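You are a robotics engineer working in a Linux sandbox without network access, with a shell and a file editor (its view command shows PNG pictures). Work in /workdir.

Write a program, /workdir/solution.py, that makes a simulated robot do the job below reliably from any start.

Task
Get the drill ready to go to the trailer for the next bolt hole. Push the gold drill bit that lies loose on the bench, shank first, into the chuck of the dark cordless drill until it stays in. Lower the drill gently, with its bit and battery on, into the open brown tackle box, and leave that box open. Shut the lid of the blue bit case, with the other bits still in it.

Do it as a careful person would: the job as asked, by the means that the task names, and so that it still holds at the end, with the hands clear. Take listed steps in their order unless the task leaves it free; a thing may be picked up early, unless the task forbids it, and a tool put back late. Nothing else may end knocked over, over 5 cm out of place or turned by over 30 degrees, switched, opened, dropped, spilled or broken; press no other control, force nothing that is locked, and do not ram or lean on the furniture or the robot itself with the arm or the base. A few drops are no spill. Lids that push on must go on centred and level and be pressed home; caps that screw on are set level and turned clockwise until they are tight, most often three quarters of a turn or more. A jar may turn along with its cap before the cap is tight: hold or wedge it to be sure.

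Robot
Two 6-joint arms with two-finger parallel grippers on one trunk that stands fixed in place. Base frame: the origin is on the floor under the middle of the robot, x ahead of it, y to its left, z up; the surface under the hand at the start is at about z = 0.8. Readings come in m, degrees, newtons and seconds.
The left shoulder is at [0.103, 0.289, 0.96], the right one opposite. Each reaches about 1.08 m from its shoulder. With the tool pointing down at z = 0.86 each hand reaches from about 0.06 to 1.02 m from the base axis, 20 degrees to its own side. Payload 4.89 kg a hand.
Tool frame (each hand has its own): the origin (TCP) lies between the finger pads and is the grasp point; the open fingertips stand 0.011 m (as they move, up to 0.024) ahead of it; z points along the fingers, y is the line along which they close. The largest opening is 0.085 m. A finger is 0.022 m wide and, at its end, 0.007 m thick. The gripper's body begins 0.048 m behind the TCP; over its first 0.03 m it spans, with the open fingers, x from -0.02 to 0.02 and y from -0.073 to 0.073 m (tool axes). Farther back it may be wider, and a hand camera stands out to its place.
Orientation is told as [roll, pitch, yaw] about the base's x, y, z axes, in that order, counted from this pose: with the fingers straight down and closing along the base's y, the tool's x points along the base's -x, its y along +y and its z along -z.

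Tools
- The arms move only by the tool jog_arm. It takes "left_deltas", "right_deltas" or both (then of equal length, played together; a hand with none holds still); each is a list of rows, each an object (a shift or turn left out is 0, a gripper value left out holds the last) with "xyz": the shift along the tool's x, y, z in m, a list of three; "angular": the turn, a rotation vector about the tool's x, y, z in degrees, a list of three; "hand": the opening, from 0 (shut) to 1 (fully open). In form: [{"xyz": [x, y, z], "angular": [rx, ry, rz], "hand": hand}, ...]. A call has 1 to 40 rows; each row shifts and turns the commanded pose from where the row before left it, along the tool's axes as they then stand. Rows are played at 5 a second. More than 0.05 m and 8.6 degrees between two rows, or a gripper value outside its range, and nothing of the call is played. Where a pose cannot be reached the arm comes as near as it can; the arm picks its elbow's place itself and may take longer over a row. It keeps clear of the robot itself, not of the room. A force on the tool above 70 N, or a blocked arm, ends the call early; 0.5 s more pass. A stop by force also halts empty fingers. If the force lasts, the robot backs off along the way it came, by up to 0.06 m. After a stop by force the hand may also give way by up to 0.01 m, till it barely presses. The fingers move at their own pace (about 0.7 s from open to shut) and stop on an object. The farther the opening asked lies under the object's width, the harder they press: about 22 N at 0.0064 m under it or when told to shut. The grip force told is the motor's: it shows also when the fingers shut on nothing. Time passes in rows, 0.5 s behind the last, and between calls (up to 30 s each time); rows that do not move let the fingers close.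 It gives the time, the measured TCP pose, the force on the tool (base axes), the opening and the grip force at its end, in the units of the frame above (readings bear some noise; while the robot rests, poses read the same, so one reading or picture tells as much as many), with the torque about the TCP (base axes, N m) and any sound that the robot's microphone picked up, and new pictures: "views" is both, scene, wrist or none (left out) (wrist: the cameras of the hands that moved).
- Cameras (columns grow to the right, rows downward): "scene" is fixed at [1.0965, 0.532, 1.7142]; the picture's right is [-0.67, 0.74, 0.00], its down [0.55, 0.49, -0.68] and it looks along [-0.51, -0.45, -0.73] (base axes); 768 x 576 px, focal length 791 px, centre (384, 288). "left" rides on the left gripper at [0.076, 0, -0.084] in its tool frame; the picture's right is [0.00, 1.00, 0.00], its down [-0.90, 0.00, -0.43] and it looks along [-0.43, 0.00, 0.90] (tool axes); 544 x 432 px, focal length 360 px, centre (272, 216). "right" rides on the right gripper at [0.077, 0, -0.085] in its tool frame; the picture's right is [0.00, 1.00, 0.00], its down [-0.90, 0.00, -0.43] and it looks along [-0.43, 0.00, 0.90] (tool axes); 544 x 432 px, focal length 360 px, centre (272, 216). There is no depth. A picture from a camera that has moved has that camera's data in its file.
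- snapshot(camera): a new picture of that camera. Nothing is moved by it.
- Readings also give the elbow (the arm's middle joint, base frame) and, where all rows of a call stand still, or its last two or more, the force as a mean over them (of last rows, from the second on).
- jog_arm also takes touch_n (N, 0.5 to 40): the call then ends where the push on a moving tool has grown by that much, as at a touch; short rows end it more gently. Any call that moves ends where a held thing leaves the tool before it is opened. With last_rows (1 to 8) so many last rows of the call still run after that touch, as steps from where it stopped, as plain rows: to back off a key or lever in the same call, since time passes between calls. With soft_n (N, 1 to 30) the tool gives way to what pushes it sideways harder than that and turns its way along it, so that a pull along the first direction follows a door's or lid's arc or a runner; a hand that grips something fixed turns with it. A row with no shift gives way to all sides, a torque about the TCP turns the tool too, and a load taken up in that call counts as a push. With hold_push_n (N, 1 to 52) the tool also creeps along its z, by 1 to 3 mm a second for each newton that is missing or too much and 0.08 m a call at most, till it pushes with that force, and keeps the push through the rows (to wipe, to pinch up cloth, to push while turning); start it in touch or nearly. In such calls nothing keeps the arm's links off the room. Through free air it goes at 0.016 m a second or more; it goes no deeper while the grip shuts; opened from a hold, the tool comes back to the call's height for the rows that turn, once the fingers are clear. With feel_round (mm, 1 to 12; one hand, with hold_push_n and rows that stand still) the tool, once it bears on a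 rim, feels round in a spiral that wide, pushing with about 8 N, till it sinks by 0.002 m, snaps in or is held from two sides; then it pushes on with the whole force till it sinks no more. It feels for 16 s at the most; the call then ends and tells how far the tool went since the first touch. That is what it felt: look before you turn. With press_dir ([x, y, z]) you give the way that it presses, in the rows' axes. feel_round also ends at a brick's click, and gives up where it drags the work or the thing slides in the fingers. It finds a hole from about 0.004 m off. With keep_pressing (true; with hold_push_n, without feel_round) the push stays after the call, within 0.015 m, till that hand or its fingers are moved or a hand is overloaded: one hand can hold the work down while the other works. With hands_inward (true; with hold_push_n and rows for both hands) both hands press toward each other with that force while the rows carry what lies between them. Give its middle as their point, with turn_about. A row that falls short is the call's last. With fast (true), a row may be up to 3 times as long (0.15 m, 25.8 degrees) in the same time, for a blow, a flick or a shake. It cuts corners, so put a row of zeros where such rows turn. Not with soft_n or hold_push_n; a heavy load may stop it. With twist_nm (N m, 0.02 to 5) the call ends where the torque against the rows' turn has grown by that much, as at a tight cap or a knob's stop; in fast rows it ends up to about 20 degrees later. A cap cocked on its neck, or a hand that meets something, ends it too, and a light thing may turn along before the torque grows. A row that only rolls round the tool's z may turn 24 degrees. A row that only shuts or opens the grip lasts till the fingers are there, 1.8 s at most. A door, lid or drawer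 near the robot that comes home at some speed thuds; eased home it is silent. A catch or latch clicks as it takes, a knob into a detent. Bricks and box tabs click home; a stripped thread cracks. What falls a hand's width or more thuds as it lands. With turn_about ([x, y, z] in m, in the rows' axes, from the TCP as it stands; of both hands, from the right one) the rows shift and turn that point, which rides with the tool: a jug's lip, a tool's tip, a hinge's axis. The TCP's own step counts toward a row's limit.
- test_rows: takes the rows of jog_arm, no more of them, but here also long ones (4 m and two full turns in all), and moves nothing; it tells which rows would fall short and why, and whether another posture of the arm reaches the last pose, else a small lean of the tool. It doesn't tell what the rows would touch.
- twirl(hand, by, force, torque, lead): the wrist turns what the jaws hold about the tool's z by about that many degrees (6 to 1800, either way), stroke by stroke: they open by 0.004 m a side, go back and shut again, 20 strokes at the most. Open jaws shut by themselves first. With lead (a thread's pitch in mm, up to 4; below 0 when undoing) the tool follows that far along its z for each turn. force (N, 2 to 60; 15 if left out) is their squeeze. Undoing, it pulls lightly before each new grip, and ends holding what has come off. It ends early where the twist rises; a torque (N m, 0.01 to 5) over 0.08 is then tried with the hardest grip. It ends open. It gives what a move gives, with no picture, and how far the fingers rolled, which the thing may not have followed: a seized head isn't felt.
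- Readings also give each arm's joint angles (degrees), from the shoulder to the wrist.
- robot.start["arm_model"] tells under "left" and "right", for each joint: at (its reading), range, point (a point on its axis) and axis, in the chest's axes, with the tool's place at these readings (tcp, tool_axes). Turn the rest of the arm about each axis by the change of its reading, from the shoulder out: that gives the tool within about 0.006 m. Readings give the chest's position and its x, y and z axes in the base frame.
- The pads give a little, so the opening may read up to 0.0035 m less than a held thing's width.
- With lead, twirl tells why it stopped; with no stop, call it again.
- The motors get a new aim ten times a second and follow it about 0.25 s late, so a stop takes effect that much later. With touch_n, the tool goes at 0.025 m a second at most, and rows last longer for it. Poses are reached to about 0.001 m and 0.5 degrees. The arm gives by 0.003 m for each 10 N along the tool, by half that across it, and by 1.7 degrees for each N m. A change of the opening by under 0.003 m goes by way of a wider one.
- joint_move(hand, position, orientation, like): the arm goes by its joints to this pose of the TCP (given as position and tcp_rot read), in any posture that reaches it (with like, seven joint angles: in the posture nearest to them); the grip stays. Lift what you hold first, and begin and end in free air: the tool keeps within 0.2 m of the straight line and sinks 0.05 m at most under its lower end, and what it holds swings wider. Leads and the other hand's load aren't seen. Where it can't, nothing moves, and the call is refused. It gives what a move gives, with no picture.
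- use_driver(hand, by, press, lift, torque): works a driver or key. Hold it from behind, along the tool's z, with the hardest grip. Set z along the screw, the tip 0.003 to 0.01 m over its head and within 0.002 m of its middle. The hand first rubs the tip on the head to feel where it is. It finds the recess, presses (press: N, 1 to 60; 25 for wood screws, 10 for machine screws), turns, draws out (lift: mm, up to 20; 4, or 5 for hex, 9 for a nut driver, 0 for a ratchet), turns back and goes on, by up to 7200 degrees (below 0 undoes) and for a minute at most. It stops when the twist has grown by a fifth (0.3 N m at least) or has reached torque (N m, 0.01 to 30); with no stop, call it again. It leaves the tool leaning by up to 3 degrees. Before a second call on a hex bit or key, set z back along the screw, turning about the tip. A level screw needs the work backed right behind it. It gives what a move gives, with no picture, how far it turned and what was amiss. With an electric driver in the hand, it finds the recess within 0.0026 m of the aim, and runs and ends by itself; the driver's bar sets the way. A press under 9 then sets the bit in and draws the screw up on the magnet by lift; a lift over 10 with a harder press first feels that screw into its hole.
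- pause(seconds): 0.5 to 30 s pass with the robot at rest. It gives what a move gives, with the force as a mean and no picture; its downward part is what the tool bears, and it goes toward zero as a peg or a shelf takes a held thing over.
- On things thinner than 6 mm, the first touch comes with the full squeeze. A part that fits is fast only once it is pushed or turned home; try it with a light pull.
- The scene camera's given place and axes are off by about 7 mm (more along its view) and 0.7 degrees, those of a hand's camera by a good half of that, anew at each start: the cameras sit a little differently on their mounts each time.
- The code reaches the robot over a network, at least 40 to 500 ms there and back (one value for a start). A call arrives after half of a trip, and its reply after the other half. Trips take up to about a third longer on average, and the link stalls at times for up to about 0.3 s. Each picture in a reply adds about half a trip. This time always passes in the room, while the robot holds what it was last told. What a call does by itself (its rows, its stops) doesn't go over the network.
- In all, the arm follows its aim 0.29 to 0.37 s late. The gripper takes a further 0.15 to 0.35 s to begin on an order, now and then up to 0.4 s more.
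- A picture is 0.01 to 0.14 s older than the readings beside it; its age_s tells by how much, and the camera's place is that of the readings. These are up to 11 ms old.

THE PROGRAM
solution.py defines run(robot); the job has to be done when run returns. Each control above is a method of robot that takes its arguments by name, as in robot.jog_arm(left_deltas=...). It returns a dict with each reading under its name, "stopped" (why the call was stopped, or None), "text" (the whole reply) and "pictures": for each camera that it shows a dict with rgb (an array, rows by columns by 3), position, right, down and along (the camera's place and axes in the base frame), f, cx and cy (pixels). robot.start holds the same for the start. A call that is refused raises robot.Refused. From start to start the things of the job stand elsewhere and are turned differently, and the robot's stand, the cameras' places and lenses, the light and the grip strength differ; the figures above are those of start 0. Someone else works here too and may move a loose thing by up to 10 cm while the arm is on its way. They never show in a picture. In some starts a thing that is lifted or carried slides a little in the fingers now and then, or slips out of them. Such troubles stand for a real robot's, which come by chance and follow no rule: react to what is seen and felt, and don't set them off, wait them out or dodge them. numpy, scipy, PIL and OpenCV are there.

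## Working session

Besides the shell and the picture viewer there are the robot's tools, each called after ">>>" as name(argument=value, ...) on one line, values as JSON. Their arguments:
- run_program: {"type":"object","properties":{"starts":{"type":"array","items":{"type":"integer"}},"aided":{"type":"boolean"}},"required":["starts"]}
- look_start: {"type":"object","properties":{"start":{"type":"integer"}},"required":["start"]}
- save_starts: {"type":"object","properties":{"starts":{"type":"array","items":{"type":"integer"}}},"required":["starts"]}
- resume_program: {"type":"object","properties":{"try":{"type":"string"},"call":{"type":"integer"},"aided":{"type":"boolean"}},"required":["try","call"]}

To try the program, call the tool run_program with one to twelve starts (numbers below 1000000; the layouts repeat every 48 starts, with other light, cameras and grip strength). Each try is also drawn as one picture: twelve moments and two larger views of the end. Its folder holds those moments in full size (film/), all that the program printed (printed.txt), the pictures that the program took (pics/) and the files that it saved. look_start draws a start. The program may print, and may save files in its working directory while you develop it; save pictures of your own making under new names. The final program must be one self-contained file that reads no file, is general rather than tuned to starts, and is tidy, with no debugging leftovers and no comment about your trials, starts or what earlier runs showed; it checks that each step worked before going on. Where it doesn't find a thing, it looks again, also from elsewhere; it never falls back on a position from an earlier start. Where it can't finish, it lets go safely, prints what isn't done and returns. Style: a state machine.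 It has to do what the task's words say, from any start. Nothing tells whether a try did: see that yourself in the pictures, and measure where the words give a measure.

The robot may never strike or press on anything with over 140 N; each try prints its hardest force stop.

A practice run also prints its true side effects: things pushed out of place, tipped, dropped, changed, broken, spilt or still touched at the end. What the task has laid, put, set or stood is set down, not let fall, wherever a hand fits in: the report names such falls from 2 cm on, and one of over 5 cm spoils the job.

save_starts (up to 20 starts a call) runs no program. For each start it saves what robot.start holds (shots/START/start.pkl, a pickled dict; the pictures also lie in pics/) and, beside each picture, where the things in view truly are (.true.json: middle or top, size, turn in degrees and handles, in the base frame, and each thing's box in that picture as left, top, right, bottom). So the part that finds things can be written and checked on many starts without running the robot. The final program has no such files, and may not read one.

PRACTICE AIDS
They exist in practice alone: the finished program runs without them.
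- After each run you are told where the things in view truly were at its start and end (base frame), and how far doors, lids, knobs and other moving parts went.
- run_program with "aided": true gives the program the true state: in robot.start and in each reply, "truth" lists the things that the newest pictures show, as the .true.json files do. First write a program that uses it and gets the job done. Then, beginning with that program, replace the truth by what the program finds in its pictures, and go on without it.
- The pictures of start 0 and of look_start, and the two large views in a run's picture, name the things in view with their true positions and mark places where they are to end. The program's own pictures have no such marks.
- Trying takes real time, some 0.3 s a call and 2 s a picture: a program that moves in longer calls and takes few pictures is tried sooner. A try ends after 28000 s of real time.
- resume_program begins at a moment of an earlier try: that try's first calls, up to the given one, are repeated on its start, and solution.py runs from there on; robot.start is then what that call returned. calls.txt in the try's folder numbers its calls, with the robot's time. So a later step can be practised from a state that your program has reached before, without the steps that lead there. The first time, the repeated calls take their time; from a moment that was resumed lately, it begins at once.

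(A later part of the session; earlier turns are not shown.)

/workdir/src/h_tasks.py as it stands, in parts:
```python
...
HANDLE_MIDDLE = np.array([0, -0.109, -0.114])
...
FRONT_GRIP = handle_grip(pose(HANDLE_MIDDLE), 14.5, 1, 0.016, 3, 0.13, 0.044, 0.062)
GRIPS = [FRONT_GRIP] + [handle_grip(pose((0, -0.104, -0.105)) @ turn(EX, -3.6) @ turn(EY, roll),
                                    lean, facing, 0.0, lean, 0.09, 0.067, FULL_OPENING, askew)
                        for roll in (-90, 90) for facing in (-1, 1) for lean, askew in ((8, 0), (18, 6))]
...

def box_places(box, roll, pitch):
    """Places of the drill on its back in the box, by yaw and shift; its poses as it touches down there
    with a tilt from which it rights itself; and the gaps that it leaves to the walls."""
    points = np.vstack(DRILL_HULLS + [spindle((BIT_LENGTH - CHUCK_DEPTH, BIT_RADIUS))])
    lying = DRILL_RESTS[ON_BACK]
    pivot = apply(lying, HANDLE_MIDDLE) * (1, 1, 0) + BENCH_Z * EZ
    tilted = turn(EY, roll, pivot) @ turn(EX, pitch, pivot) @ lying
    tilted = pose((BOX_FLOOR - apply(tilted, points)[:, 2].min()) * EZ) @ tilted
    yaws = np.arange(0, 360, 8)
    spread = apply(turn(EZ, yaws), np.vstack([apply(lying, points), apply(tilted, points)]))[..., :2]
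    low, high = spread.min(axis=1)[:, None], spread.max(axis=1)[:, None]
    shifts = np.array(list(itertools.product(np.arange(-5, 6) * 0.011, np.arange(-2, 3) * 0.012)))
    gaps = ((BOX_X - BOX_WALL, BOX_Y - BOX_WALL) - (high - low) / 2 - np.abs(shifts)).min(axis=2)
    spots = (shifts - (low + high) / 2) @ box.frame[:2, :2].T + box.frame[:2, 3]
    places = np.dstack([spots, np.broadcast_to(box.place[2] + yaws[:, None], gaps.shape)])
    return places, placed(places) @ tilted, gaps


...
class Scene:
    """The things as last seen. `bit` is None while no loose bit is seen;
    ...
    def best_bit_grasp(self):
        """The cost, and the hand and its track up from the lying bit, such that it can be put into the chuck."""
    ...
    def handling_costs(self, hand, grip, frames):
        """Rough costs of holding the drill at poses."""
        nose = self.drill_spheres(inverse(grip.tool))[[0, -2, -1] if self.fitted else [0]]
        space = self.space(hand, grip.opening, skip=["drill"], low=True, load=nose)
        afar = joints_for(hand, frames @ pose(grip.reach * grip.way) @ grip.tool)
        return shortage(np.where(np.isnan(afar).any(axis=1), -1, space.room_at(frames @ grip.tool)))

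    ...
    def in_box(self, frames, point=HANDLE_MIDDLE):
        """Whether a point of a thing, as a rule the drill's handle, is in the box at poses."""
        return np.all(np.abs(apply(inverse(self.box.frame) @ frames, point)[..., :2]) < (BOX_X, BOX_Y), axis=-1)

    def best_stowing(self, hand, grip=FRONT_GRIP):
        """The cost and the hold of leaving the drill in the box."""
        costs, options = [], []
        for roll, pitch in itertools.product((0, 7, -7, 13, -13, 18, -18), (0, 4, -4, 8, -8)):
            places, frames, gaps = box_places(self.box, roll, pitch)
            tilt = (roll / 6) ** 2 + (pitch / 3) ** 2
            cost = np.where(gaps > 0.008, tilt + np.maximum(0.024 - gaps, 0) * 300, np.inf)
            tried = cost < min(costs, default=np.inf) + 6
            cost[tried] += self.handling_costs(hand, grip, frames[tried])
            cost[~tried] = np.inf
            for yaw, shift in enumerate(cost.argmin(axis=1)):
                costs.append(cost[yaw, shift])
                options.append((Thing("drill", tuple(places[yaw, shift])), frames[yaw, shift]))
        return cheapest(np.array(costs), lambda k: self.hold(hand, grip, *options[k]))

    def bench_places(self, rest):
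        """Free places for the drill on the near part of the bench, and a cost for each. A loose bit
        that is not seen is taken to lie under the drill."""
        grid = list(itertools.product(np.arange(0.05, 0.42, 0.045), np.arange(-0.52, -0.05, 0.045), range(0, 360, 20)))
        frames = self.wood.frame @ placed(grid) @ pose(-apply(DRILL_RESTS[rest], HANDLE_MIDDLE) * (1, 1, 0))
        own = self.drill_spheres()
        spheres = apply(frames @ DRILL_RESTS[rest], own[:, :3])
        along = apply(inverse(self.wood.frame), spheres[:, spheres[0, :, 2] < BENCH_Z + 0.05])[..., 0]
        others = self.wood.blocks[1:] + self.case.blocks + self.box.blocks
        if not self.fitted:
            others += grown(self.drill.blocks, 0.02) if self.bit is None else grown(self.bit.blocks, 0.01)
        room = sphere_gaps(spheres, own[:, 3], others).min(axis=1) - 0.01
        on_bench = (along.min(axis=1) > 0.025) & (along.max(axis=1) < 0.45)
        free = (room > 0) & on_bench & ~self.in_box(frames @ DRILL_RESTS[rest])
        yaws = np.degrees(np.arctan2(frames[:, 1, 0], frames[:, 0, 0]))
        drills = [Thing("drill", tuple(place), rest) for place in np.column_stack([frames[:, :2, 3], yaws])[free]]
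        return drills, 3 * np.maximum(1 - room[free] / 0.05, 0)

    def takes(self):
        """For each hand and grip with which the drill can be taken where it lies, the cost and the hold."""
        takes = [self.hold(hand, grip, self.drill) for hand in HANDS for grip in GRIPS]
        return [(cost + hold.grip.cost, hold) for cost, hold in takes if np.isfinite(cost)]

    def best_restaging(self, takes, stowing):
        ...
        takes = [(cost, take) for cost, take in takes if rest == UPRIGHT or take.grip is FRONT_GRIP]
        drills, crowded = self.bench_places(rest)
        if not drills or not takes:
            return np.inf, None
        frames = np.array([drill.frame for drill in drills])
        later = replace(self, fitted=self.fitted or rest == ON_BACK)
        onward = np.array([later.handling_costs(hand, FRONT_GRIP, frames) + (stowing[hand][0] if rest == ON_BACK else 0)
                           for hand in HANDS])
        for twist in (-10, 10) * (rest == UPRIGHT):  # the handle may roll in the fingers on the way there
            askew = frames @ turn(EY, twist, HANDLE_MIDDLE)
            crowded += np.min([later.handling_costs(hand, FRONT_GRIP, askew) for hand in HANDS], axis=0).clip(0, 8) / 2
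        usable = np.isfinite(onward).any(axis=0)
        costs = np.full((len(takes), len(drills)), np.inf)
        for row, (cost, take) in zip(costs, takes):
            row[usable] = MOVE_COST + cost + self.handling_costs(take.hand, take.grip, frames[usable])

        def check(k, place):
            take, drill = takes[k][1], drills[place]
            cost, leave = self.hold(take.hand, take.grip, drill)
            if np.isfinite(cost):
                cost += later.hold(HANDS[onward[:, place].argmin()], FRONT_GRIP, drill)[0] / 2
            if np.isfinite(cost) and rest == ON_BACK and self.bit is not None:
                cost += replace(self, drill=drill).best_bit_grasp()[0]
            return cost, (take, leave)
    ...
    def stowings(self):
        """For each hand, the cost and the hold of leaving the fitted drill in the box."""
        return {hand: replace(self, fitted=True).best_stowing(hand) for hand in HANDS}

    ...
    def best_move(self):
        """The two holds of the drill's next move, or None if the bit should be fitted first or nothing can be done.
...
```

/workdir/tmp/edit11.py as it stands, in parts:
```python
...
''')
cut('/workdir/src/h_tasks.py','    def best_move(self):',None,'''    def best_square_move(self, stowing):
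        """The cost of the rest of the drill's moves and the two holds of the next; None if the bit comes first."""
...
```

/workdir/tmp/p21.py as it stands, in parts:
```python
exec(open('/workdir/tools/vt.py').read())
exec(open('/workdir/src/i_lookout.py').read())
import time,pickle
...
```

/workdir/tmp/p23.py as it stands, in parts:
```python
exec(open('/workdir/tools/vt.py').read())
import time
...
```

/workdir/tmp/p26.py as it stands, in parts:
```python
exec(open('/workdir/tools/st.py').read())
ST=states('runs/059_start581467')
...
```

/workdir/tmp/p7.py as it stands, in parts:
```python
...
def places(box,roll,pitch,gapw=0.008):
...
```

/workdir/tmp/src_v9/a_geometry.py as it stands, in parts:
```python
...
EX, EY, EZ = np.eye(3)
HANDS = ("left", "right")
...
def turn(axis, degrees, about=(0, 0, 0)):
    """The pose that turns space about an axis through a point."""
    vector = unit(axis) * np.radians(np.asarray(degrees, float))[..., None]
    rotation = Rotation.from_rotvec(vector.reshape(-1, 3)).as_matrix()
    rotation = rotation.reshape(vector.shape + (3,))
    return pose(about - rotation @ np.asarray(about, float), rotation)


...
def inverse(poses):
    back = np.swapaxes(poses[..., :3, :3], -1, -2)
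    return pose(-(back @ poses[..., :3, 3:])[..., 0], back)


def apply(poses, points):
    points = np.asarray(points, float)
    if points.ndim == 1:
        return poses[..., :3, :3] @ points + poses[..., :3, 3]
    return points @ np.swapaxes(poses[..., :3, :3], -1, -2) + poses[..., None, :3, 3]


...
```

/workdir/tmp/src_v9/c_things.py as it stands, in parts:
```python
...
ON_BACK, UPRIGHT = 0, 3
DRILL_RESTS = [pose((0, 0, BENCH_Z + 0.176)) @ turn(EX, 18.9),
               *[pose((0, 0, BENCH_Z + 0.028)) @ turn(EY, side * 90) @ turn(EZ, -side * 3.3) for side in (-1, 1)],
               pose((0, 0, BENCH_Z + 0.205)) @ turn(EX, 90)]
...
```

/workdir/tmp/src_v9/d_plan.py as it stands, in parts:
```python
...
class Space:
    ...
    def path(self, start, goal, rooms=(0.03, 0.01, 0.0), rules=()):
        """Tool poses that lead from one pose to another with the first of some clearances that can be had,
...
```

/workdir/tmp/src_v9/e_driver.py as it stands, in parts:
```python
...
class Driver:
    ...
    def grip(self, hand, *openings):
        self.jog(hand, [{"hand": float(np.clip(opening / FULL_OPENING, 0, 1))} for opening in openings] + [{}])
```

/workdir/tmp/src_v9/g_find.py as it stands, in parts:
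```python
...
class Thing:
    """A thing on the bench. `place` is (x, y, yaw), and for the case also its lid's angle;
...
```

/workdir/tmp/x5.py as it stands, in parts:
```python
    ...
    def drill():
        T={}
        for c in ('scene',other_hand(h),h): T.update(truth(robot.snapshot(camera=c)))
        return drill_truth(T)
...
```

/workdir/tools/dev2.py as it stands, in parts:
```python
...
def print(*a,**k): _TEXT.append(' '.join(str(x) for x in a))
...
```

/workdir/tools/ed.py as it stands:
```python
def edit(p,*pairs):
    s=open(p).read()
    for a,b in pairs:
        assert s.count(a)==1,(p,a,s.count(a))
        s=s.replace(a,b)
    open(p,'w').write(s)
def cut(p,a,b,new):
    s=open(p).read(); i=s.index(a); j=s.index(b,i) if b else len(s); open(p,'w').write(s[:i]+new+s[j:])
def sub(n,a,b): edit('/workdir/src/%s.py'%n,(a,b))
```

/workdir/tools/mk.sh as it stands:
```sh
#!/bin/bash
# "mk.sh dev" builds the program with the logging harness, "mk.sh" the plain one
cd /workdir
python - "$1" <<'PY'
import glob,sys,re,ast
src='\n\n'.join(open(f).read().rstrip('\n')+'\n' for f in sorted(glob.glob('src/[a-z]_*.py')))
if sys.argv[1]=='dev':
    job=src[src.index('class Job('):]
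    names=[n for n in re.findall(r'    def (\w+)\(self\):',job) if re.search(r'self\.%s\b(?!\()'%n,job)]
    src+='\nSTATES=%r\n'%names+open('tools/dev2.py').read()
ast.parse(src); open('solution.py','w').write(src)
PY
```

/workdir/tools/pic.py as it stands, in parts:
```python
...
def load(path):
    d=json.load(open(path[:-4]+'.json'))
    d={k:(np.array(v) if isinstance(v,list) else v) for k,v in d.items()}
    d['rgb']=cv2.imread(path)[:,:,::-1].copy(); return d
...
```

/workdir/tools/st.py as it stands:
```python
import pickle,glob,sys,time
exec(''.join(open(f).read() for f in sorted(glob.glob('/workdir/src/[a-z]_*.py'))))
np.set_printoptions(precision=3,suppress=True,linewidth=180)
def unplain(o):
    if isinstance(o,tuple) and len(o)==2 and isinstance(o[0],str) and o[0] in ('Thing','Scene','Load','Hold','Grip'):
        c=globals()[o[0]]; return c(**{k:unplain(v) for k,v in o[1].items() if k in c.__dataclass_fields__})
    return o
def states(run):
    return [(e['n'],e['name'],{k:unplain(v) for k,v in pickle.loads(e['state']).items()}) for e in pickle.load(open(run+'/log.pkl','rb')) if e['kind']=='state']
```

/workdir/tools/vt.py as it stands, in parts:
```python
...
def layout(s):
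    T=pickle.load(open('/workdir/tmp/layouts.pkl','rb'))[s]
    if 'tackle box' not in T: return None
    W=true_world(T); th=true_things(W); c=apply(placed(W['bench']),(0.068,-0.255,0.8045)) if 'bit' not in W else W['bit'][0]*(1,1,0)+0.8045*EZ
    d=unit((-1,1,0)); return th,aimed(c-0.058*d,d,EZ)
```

>>> run_program(starts=[581467], aided=true)

```text
start 581467: the program ran to its end; ended at 1120 s after 485 calls; force stops 0; side effects: none; picture: runs/060_start581467/film.png
truly, at the start (base frame, m): drill chuck middle [0.544, 0.128, 0.948], turned to -0.0 degrees (shut 0.0, open 360.0); black cordless drill middle [0.51, 0.131, 0.86], turned -94.0 degrees; tackle box top [0.823, 0.02, 0.804], turned 142.0 degrees; blue bit case lid middle [0.702, 0.387, 0.888], turned to 112.0 degrees (shut 0.0, open 112.0); tackle box lid middle [0.711, 0.108, 1.136], turned to 98.0 degrees (shut 0.0, open 98.0); brown tackle box middle [0.819, 0.023, 0.895], turned 142.0 degrees; drill clutch ring middle [0.556, 0.127, 0.913], turned to 0.0 degrees (shut 0.0, open 120.0); drill trigger middle [0.51, 0.131, 0.886], slid to -0.0 (shut 0.0, open 0.008); drill speed switch middle [0.601, 0.124, 0.891], slid to 0.0 (shut 0.0, open 0.01); drill direction switch middle [0.534, 0.124, 0.873], slid to 0.005 (shut -0.005, open 0.005); large drill bit middle [0.47, 0.025, 0.805], turned -135.0 degrees
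truly, at the end (base frame, m): drill chuck middle [0.821, 0.097, 0.952], turned to 0.8 degrees (shut 0.0, open 360.0); black cordless drill middle [0.82, 0.062, 0.864], turned -2.0 degrees; tackle box top [0.823, 0.02, 0.804], turned 142.0 degrees; blue bit case lid middle [0.78, 0.309, 0.826], turned to -0.0 degrees (shut 0.0, open 112.0)
truly, parts that move: drill chuck turns from 0 (shut) to 360 (open) degrees: -0 at the start, -0 to 0.9 on the way, 0.8 at the end; blue bit case lid turns from 0 (shut) to 112 (open) degrees: 112 at the start, -0 to 112 on the way, -0 at the end; tackle box lid turns from 0 (shut) to 98 (open) degrees: 98 at the start, 98 to 98 on the way, 98 at the end; drill clutch ring turns from 0 (shut) to 120 (open) degrees: 0 at the start, 0 to 0 on the way, 0 at the end; drill trigger slides from 0 (shut) to 8 (open) mm: -0 at the start, -0 to -0 on the way, -0 at the end; drill speed switch slides from 0 (shut) to 10 (open) mm: 0 at the start, 0 to 0 on the way, 0 at the end; drill direction switch slides from -5 (shut) to 5 (open) mm: 5 at the start, 5 to 5 on the way, 5 at the end; blue bit case latch slides from 0 (shut) to 22 (open) mm: 0.1 at the start, 0 to 0.1 on the way, 0 at the end
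Setback: INJECTED DROP / The job is done. / calls 485 setbacks 1 t 1120
```

```bash
cd /workdir; grep -v '^      #' runs/060_start581467/log.txt | cut -c1-200 | sed -n 28,62p | grep -v box; cat > tmp/p27.py <<'EOF'
exec(open('/workdir/tools/vt.py').read())
exec(open('/workdir/src/i_lookout.py').read())
import time
part=int(sys.argv[1]); rng=np.random.default_rng(part+int(sys.argv[2]))
class F(Lookout):
    def __init__(s): pass
    def tool(s,h): return s.T[h]
def jitter(d,deg,mm):
    a=rng.uniform(-deg,deg); x,y,yaw=d.place
    p=apply(turn(EZ,a,apply(d.frame,HANDLE_MIDDLE)),(x,y,0))[:2]+rng.uniform(-mm,mm,2)/1000
    return replace(d,place=(*p,yaw+a))
def play(S):
    out=[]
    for k in range(8):
        m=S.best_move()
        if m:
            take,leave=m; inside=S.in_box(leave.drill.frame)
            tw=take.drill.place[2]-S.drill.place[2]
            out.append(('BOX' if inside else 'r%d'%leave.drill.rest)+take.hand[0]+('~%d'%tw if abs(tw)>1 else '')+('!' if take.grip.cost else ''))
            if inside: return out
            S=replace(S,drill=jitter(leave.drill,13 if leave.drill.rest==UPRIGHT else 4,6))
        elif not S.fitted and S.drill.rest==0 and S.best_bit_grasp()[1] is not None: S=replace(S,bit=None,fitted=True); out.append('bit')
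        else:
            pickle.dump({k:(v.kind,v.place,v.rest) if isinstance(v,Thing) else v for k,v in S.__dict__.items()},open('/workdir/tmp/stuck_%d_%d.pkl'%(s,rng.integers(1e6)),'wb'))
            return out+['STUCK']
    return out+['LOOP']
for s in range(part,48,2):
    L=layout(s)
    if L is None: continue
    th,bit=L; c=apply(bit,0.058*EZ); S=Scene(bit=Thing('bit',(c[0],c[1],135.)),**th)
    if S.drill.rest:
        for _ in range(3): print(s,'side',' '.join(play(S)),flush=True)
    Z=replace(S,bit=None,fitted=True); rest=int(rng.integers(1,3)); drills,_=Z.bench_places(rest)
    near=[d for d in drills if np.linalg.norm(apply(d.frame,HANDLE_MIDDLE)[:2]-apply(S.drill.frame,HANDLE_MIDDLE)[:2])<0.12]
    if near: print(s,'drop',' '.join(play(replace(Z,drill=jitter(near[rng.integers(len(near))],8,5)))),flush=True)
EOF
(OMP_NUM_THREADS=1 python tmp/p27.py 0 0 > tmp/p27_0.txt 2>&1 & OMP_NUM_THREADS=1 python tmp/p27.py 1 0 > tmp/p27_1.txt 2>&1; wait); cat tmp/p27_0.txt tmp/p27_1.txt | paste -sd'|'
```

```text
Setback: INJECTED DROP
[165] t=362 recover
[166] t=364 survey
[197] t=435 decide
[198] t=445 take_drill
[213] t=482 carry_drill
[221] t=504 set_drill_down
   [223] stop: stopped in row 22 (left hand): the force on the tool changed by as much as was asked; the commanded pose now l
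        touch_n 5 f [ -0.1  -1.  -11.4] tq [0.33 0.04 0.02] w 0.0657 g 26.4 q [ 5.6 45.4  0.  76.9 40.6 78.9 -2.5]
[230] t=530 survey
[258] t=586 decide
[259] t=588 take_drill
[277] t=633 carry_drill
[282] t=642 set_drill_down
   [284] stop: stopped in row 28 (right hand): the force on the tool changed by as much as was asked; the commanded pose now 
        touch_n 5 f [  0.2   0.2 -13.4] tq [ 0.08 -0.02  0.02] w 0.0433 g 29.4 q [ 35.3  32.6   0.   93.6 129.8  87.1 -39.3]
[294] t=676 survey
[322] t=730 decide
[322] t=730 take_drill
[339] t=770 carry_drill
2 drop r3r! r0r~-14 BOXr|4 drop r3l r0r BOXl|6 drop r3l r0r BOXr|8 drop r3r! r0r BOXr|10 drop r3r! r0r BOXr|12 drop r3l r0r BOXr|16 drop r3r! r0r BOXr|18 drop r3r! r0r BOXr|20 drop STUCK|22 drop r3l r0r BOXr|24 drop r3r! r0r~-7 BOXr|26 drop STUCK|28 side r3l r0r~-7 bit BOXr|28 side r3l r0r bit BOXr|28 side r3l r0r bit BOXr|28 drop r3l r0r BOXr|30 side r3l r0r bit BOXr|30 side r3l r0r bit BOXr|30 side r3l r0l bit BOXr|30 drop r3r! r0r~7 BOXr|32 drop STUCK|34 drop r3r! r0r~-7 BOXr|36 drop r3l r0r BOXr|38 drop r3r! r0r~-13 BOXr|40 drop r3l r0r BOXr|42 drop r3l r0r~7 BOXl|44 drop r3l r0r BOXr|46 drop STUCK|1 drop r3l~14! r0r~7 BOXl|5 drop r3r! r0r BOXr|7 drop STUCK|9 drop r3l r0r BOXr|13 drop r3r! r0r BOXr|15 drop r3l r0r BOXr|19 drop r3r! r0r~7 BOXr|21 drop r3r! r0r BOXr|23 drop r3l r0r BOXr|25 side r3l r0l bit BOXr|25 side r3l r0r bit BOXr|25 side r3l r0r bit BOXr|25 drop r3r! r0r~-7 BOXr|27 drop STUCK|29 drop r3l r0r BOXr|33 side r3l r0r bit BOXr|33 side r3l r0r~-7 bit BOXr|33 side r3l r0r bit BOXr|33 drop STUCK|35 drop r3r! r0r~-7 BOXl|37 drop r3l r0r BOXr|39 drop r3r! r0r BOXr|41 drop r3l r0r BOXr|43 drop r3l r0r BOXr|45 drop r3r! r0r~-7 BOXl|47 drop r3l r0r BOXr
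```

```bash
cd /workdir; cat > tmp/p28.py <<'EOF'
exec(open('/workdir/tools/st.py').read())
for f in sorted(glob.glob('tmp/stuck_*.pkl')):
    d=pickle.load(open(f,'rb')); S=Scene(**{k:Thing(*v) if k in('wood','box','case','drill') else v for k,v in d.items()})
    tk=S.takes(); st=S.stowings()
    drills,cr=S.bench_places(UPRIGHT); fr=np.array([x.frame for x in drills])
    on=np.array([S.handling_costs(h,FRONT_GRIP,fr) for h in HANDS]); us=np.isfinite(on).any(axis=0)
    print(f[4:],np.array(S.drill.place),S.drill.rest,'places',len(drills),us.sum(),[(t.hand[0],[g is t.grip for g in GRIPS].index(True),round(float(c),1),int(np.isfinite(S.handling_costs(t.hand,t.grip,fr)).sum()),int(np.isfinite(S.handling_costs(t.hand,t.grip,fr[us])).sum())) for c,t in tk])
EOF
python tmp/p28.py
```

```text
stuck_20_77709.pkl [   0.478    0.017 -135.041] 2 places 417 2 [('l', 1, 0.6, 47, 0), ('l', 2, 6.6, 65, 0), ('l', 3, 0.6, 18, 0), ('l', 4, 6.6, 54, 0), ('r', 1, 0.6, 0, 0), ('r', 2, 6.6, 5, 0), ('r', 3, 0.6, 0, 0), ('r', 4, 6.6, 6, 0)]
stuck_26_538934.pkl [  0.645   0.192 -35.916] 2 places 492 9 [('l', 1, 0.6, 62, 0), ('l', 2, 6.6, 82, 0), ('l', 3, 0.6, 20, 0), ('l', 4, 6.6, 66, 0)]
stuck_27_697893.pkl [   0.55    -0.011 -120.941] 2 places 602 29 [('l', 1, 7.5, 110, 0), ('l', 3, 0.6, 34, 0), ('l', 4, 6.7, 103, 0)]
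stuck_32_164399.pkl [  0.56    0.236 -38.683] 1 places 419 3 []
stuck_33_87866.pkl [ 0.51  0.15 89.3 ] 2 places 510 27 [('l', 1, 0.6, 40, 0), ('l', 2, 6.6, 72, 0), ('l', 3, 0.6, 20, 0), ('l', 4, 6.6, 61, 0), ('r', 1, 2.1, 5, 0), ('r', 2, 6.7, 45, 0), ('r', 3, 2.1, 5, 0), ('r', 4, 6.7, 47, 0)]
stuck_46_710879.pkl [  0.447   0.095 104.366] 2 places 484 8 [('l', 1, 0.8, 56, 0), ('l', 2, 6.7, 82, 0), ('l', 3, 0.8, 22, 0), ('l', 4, 6.7, 66, 0), ('r', 1, 0.8, 0, 0), ('r', 2, 7.0, 24, 0), ('r', 3, 3.2, 0, 0), ('r', 4, 9.0, 23, 0)]
stuck_7_280408.pkl [ 0.472  0.092 64.763] 2 places 525 17 [('l', 1, 0.6, 52, 0), ('l', 2, 6.6, 94, 0), ('l', 3, 2.2, 23, 0), ('l', 4, 7.9, 77, 0), ('r', 1, 0.6, 5, 0), ('r', 2, 6.6, 50, 0), ('r', 3, 0.6, 7, 0), ('r', 4, 6.6, 49, 0)]
```

```bash
cd /workdir; cat > tmp/p29.py <<'EOF'
exec(open('/workdir/tools/st.py').read())
for f in sorted(glob.glob('tmp/stuck_*.pkl')):
    d=pickle.load(open(f,'rb')); S=Scene(**{k:Thing(*v) if k in('wood','box','case','drill') else v for k,v in d.items()})
    tk=S.takes()
    drills,cr=S.bench_places(UPRIGHT); fr=np.array([x.frame for x in drills])
    on=np.array([S.handling_costs(h,FRONT_GRIP,fr) for h in HANDS]); us=np.isfinite(on).any(axis=0)
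    ok={(h[0],k):np.isfinite(S.handling_costs(h,g,fr)) for h in HANDS for k,g in enumerate(GRIPS) if k}
    good=[k for k,v in ok.items() if (v&us).any()]
    first=[(t.hand[0],[g is t.grip for g in GRIPS].index(True)) for c,t in tk]
    print(f[4:],'good',good,'bridges',[(a,b,int((ok[a]&ok[b]).sum())) for a in first for b in good if (ok[a]&ok[b]).any()][:8])
    # directly onto its back?
    drills,cr=S.bench_places(ON_BACK); fr=np.array([x.frame for x in drills])
    print('    on back',[(t.hand[0],int(np.isfinite(S.handling_costs(t.hand,t.grip,fr)).sum())) for c,t in tk])
EOF
python tmp/p29.py
```

```text
stuck_20_77709.pkl good [] bridges []
    on back [('l', 0), ('l', 0), ('l', 0), ('l', 0), ('r', 0), ('r', 0), ('r', 0), ('r', 0)]
stuck_26_538934.pkl good [('l', 5), ('l', 6)] bridges []
    on back [('l', 0), ('l', 0), ('l', 0), ('l', 0)]
stuck_27_697893.pkl good [('l', 5), ('l', 6), ('r', 2), ('r', 4), ('r', 6), ('r', 8)] bridges [(('l', 1), ('l', 6), 1), (('l', 1), ('r', 2), 21), (('l', 1), ('r', 4), 21), (('l', 1), ('r', 6), 3), (('l', 1), ('r', 8), 3), (('l', 3), ('l', 6), 1), (('l', 3), ('r', 6), 1), (('l', 3), ('r', 8), 1)]
    on back [('l', 0), ('l', 0), ('l', 0)]
stuck_32_164399.pkl good [('l', 5), ('l', 6)] bridges []
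    on back []
stuck_33_87866.pkl good [('l', 5), ('l', 6)] bridges []
    on back [('l', 0), ('l', 0), ('l', 0), ('l', 0), ('r', 0), ('r', 0), ('r', 0), ('r', 0)]
stuck_46_710879.pkl good [('l', 5), ('l', 6)] bridges []
    on back [('l', 0), ('l', 0), ('l', 0), ('l', 0), ('r', 0), ('r', 0), ('r', 0), ('r', 0)]
stuck_7_280408.pkl good [('l', 5), ('l', 6)] bridges [(('l', 1), ('l', 6), 1), (('l', 2), ('l', 5), 1), (('l', 2), ('l', 6), 4), (('l', 3), ('l', 6), 1), (('l', 4), ('l', 5), 1), (('l', 4), ('l', 6), 4), (('r', 2), ('l', 6), 3), (('r', 4), ('l', 6), 3)]
    on back [('l', 0), ('l', 0), ('l', 0), ('l', 0), ('r', 0), ('r', 0), ('r', 0), ('r', 0)]
```

```bash
cd /workdir; cp -r src tmp/src_v10; cat > tmp/edit12.py <<'EOF'
import sys; sys.path.insert(0,'tools')
from ed import *
sub('h_tasks','''def box_places(box, roll, pitch):
    """Places of the drill on its back in the box, by yaw and shift; its poses as it touches down there
''','''def box_places(box, rest, roll, pitch):
    """Places of the drill lying in the box, by yaw and shift; its poses as it touches down there
''')
sub('h_tasks','''    lying = DRILL_RESTS[ON_BACK]
''','''    lying = DRILL_RESTS[rest]
''')
sub('h_tasks','''    def best_stowing(self, hand, grip=FRONT_GRIP):''','''    def best_stowing(self, hand, grip=FRONT_GRIP, rest=ON_BACK):''')
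sub('h_tasks','''box_places(self.box, roll, pitch)''','''box_places(self.box, rest, roll, pitch)''')
sub('h_tasks','''Thing("drill", tuple(places[yaw, shift]))''','''Thing("drill", tuple(places[yaw, shift]), rest)''')
EOF
python tmp/edit12.py; cat > tmp/p30.py <<'EOF'
exec(open('/workdir/tools/st.py').read())
for f in sorted(glob.glob('tmp/stuck_*.pkl')):
    d=pickle.load(open(f,'rb')); S=Scene(**{k:Thing(*v) if k in('wood','box','case','drill') else v for k,v in d.items()})
    if '_20_' in f:
        for roll in (0,7,-7,13,-13,18,-18): print(roll,[round(1000*box_places(S.box,2,roll,p)[2].max()) for p in (0,4,-4,8,-8)])
    t=time.process_time()
    print(f[4:],[(t.hand[0],round(float(c),1),round(float(S.best_stowing(t.hand,t.grip,S.drill.rest)[0]),1)) for c,t in S.takes()],time.process_time()-t)
EOF
python tmp/p30.py
```

```text
0 [7, 7, 7, 5, 6]
7 [7, 7, 7, 5, 6]
-7 [6, 6, 6, 5, 6]
13 [7, 6, 7, 5, 6]
-13 [4, 3, 5, 3, 6]
18 [7, 7, 7, 6, 6]
-18 [4, 2, 4, 1, 5]
stuck_20_77709.pkl [('l', 0.6, inf), ('l', 6.6, inf), ('l', 0.6, inf), ('l', 6.6, inf), ('r', 0.6, inf), ('r', 6.6, inf), ('r', 0.6, inf), ('r', 6.6, inf)] 5.163519957
stuck_26_538934.pkl [('l', 0.6, inf), ('l', 6.6, inf), ('l', 0.6, inf), ('l', 6.6, inf)] 2.866380983
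stuck_27_697893.pkl [('l', 7.5, inf), ('l', 0.6, inf), ('l', 6.7, inf)] 2.4209478089999994
stuck_32_164399.pkl [] 0.4630185890000007
stuck_33_87866.pkl [('l', 0.6, inf), ('l', 6.6, inf), ('l', 0.6, inf), ('l', 6.6, inf), ('r', 2.1, inf), ('r', 6.7, inf), ('r', 2.1, inf), ('r', 6.7, inf)] 5.657830325999999
stuck_46_710879.pkl [('l', 0.8, inf), ('l', 6.7, inf), ('l', 0.8, inf), ('l', 6.7, inf), ('r', 0.8, inf), ('r', 7.0, inf), ('r', 3.2, inf), ('r', 9.0, inf)] 5.001060683999999
stuck_7_280408.pkl [('l', 0.6, inf), ('l', 6.6, inf), ('l', 2.2, inf), ('l', 7.9, inf), ('r', 0.6, inf), ('r', 6.6, inf), ('r', 0.6, inf), ('r', 6.6, inf)] 4.541433556999998
```

```bash
cd /workdir; cp tmp/src_v10/* src/; cat > tmp/p31.py <<'EOF'
exec(open('/workdir/tools/st.py').read())
import inspect
src=open('src/h_tasks.py').read().replace("np.arange(0.05, 0.42, 0.045), np.arange(-0.52, -0.05, 0.045), range(0, 360, 20)","np.arange(0.04, 0.6, 0.03), np.arange(-0.7, -0.05, 0.03), range(0, 360, 10)").replace("along.max(axis=1) < 0.45","along.max(axis=1) < 0.65")
exec(src)
for f in sorted(glob.glob('tmp/stuck_*.pkl')):
    d=pickle.load(open(f,'rb')); S=Scene(**{k:Thing(*v) if k in('wood','box','case','drill') else v for k,v in d.items()})
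    tk=S.takes()
    drills,cr=S.bench_places(UPRIGHT); fr=np.array([x.frame for x in drills])
    on=np.array([S.handling_costs(h,FRONT_GRIP,fr) for h in HANDS]); us=np.isfinite(on).any(axis=0)
    print(f[4:],'places',len(drills),np.isfinite(on).sum(axis=1),[(t.hand[0],[g is t.grip for g in GRIPS].index(True),int(np.isfinite(S.handling_costs(t.hand,t.grip,fr[us])).sum())) for c,t in tk])
    if '_46_' in f or '_33_' in f:
        for h in (0,1): print('   ',np.array([(*apply(inverse(S.wood.frame)@x.frame,HANDLE_MIDDLE)[:2]*100,x.place[2]) for x,u in zip(drills,np.isfinite(on[h])) if u])[::8].round(0).tolist())
EOF
python tmp/p31.py
```

```text
stuck_20_77709.pkl places 4043 [ 8 44] [('l', 1, 0), ('l', 2, 0), ('l', 3, 0), ('l', 4, 0), ('r', 1, 0), ('r', 2, 0), ('r', 3, 0), ('r', 4, 0)]
stuck_26_538934.pkl places 4353 [ 4 60] [('l', 1, 0), ('l', 2, 1), ('l', 3, 0), ('l', 4, 1)]
stuck_27_697893.pkl places 4313 [ 10 118] [('l', 1, 2), ('l', 3, 0), ('l', 4, 5)]
stuck_32_164399.pkl places 4075 [ 8 40] []
stuck_33_87866.pkl places 4320 [ 14 105] [('l', 1, 0), ('l', 2, 5), ('l', 3, 0), ('l', 4, 5), ('r', 1, 0), ('r', 2, 0), ('r', 3, 0), ('r', 4, 0)]
    [[22.0, -28.0, -75.0], [34.0, -31.0, -75.0]]
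    [[13.0, -25.0, -5.0], [13.0, -13.0, 5.0], [16.0, -22.0, 5.0], [16.0, -13.0, 15.0], [19.0, -19.0, 5.0], [19.0, -7.0, 5.0], [22.0, -16.0, 5.0], [25.0, -34.0, -105.0], [25.0, -10.0, 5.0], [28.0, -31.0, -95.0], [28.0, -7.0, 5.0], [31.0, -28.0, -95.0], [34.0, -31.0, -105.0], [37.0, -7.0, -15.0]]
stuck_46_710879.pkl places 4399 [ 8 36] [('l', 1, 1), ('l', 2, 3), ('l', 3, 0), ('l', 4, 3), ('r', 1, 0), ('r', 2, 0), ('r', 3, 0), ('r', 4, 0)]
    [[22.0, -31.0, -75.0]]
    [[13.0, -19.0, -5.0], [19.0, -7.0, 5.0], [31.0, -34.0, -95.0], [34.0, -34.0, -95.0], [37.0, -67.0, -5.0]]
stuck_7_280408.pkl places 4137 [11 66] [('l', 1, 0), ('l', 2, 3), ('l', 3, 0), ('l', 4, 3), ('r', 1, 0), ('r', 2, 2), ('r', 3, 1), ('r', 4, 2)]
```

```bash
cd /workdir; cat > tmp/edit13.py <<'EOF'
import sys; sys.path.insert(0,'tools')
from ed import *
sub('h_tasks','''        that is not seen is taken to lie under the drill."""
        grid = list(itertools.product(np.arange(0.05, 0.42, 0.045), np.arange(-0.52, -0.05, 0.045), range(0, 360, 20)))
''','''        that is not seen is taken to lie under the drill. Upright places lie closer, as few of them can be reached."""
        step, yaws = (0.025, range(0, 360, 8)) if rest == UPRIGHT else (0.045, range(0, 360, 20))
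        grid = list(itertools.product(np.arange(0.05, 0.42, step), np.arange(-0.52, -0.05, step), yaws))
''')
sub('h_tasks','''        for twist in (-10, 10) * (rest == UPRIGHT):  # the handle may roll in the fingers on the way there
            askew = frames @ turn(EY, twist, HANDLE_MIDDLE)
            crowded += np.min([later.handling_costs(hand, FRONT_GRIP, askew) for hand in HANDS], axis=0).clip(0, 8) / 2
        usable = np.isfinite(onward).any(axis=0)
''','''        usable = np.isfinite(onward).any(axis=0)
        for twist in (-10, 10) * (rest == UPRIGHT):  # the handle may roll in the fingers on the way there
            askew = frames[usable] @ turn(EY, twist, HANDLE_MIDDLE)
            crowded[usable] += np.minimum(*[later.handling_costs(hand, FRONT_GRIP, askew) for hand in HANDS]).clip(0, 8) / 2
''')
EOF
python tmp/edit13.py; awk 'length>125' src/*.py; cat > tmp/p32.py <<'EOF'
exec(open('/workdir/tools/st.py').read())
import resource
for f in sorted(glob.glob('tmp/stuck_*.pkl')):
    d=pickle.load(open(f,'rb')); S=Scene(**{k:Thing(*v) if k in('wood','box','case','drill') else v for k,v in d.items()})
    t=time.process_time(); m=S.best_move()
    print(f[4:],m and (m[0].hand,m[0].grip.cost,np.array(m[1].drill.place)),'%.0f s'%(time.process_time()-t),resource.getrusage(0).ru_maxrss//1000,'MB')
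EOF
python tmp/p32.py
```

```text
stuck_20_77709.pkl None 17 s 168 MB
stuck_26_538934.pkl ('left', 6, array([  0.637,   0.161, -99.   ])) 6 s 168 MB
stuck_27_697893.pkl ('left', 6, array([  0.496,   0.055, -99.   ])) 5 s 168 MB
stuck_32_164399.pkl None 6 s 169 MB
stuck_33_87866.pkl ('left', 6, array([   0.625,    0.054, -107.   ])) 5 s 169 MB
stuck_46_710879.pkl ('left', 0, array([   0.659,    0.088, -107.   ])) 4 s 169 MB
stuck_7_280408.pkl ('left', 6, array([   0.606,    0.035, -107.   ])) 5 s 169 MB
```

```bash
cd /workdir; mkdir -p tmp/stuck_old; mv tmp/stuck_*.pkl tmp/stuck_old/; (OMP_NUM_THREADS=1 python tmp/p27.py 0 0 > tmp/p27_0.txt 2>&1 & OMP_NUM_THREADS=1 python tmp/p27.py 1 0 > tmp/p27_1.txt 2>&1; wait); cat tmp/p27_0.txt tmp/p27_1.txt | paste -sd'|'
```

```text
2 drop r3r! r0r~-7 BOXr|4 drop r3l r0r BOXl|6 drop r3l r0r BOXr|8 drop r3r! r0r BOXr|10 drop r3r! r0r BOXr|12 drop r3l r0r BOXr|16 drop r3r! r0r BOXr|18 drop r3l r0r BOXr|20 drop STUCK|22 drop r3l r0r BOXr|24 drop r3r! r0r BOXr|26 drop r3l! STUCK|28 side r3l r0r~-7 bit BOXr|28 side r3l r0l~-7 bit BOXr|28 side r3l r0r bit BOXr|28 drop r3l r0r~7 BOXr|30 side r3l r0r~7 bit BOXr|30 side r3l r0r bit BOXr|30 side r3l r0r bit BOXr|30 drop r3l r0r BOXr|32 drop STUCK|34 drop r3l r0r BOXr|36 drop r3l r0r BOXr|38 drop r3r! r0r BOXr|40 drop r3l r0r BOXr|42 drop r3l r0r BOXl|44 drop r3r! r0r~7 BOXr|46 drop r3l r0r~-7 BOXr|1 drop r3l~14! r0r~7 BOXl|5 drop r3r! r0r BOXr|7 drop r3l! r0r BOXr|9 drop r3l r0r BOXr|13 drop r3l! r0r BOXr|15 drop r3l r0r~14 BOXr|19 drop r3r! r0r BOXr|21 drop r3l r0r~14 BOXr|23 drop r3l r0r BOXr|25 side r3l r0r bit BOXr|25 side r3l r0r bit BOXr|25 side r3l r0r bit BOXr|25 drop r3l r0r BOXr|27 drop r3l! r0r BOXr|29 drop r3l r0r BOXr|33 side r3l r0r bit BOXr|33 side r3l r0r bit BOXr|33 side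 r3l r0r bit BOXr|33 drop r3l! r0r BOXr|35 drop r3r! r0r BOXl|37 drop r3l r0r BOXr|39 drop r3l r0r BOXr|41 drop r3r! r0r BOXr|43 drop r3l r0r BOXr|45 drop r3r! r0r~-7 BOXl|47 drop r3l r0r BOXr
```

```bash
cd /workdir; tools/mk.sh dev
```

```text
(no output)
```

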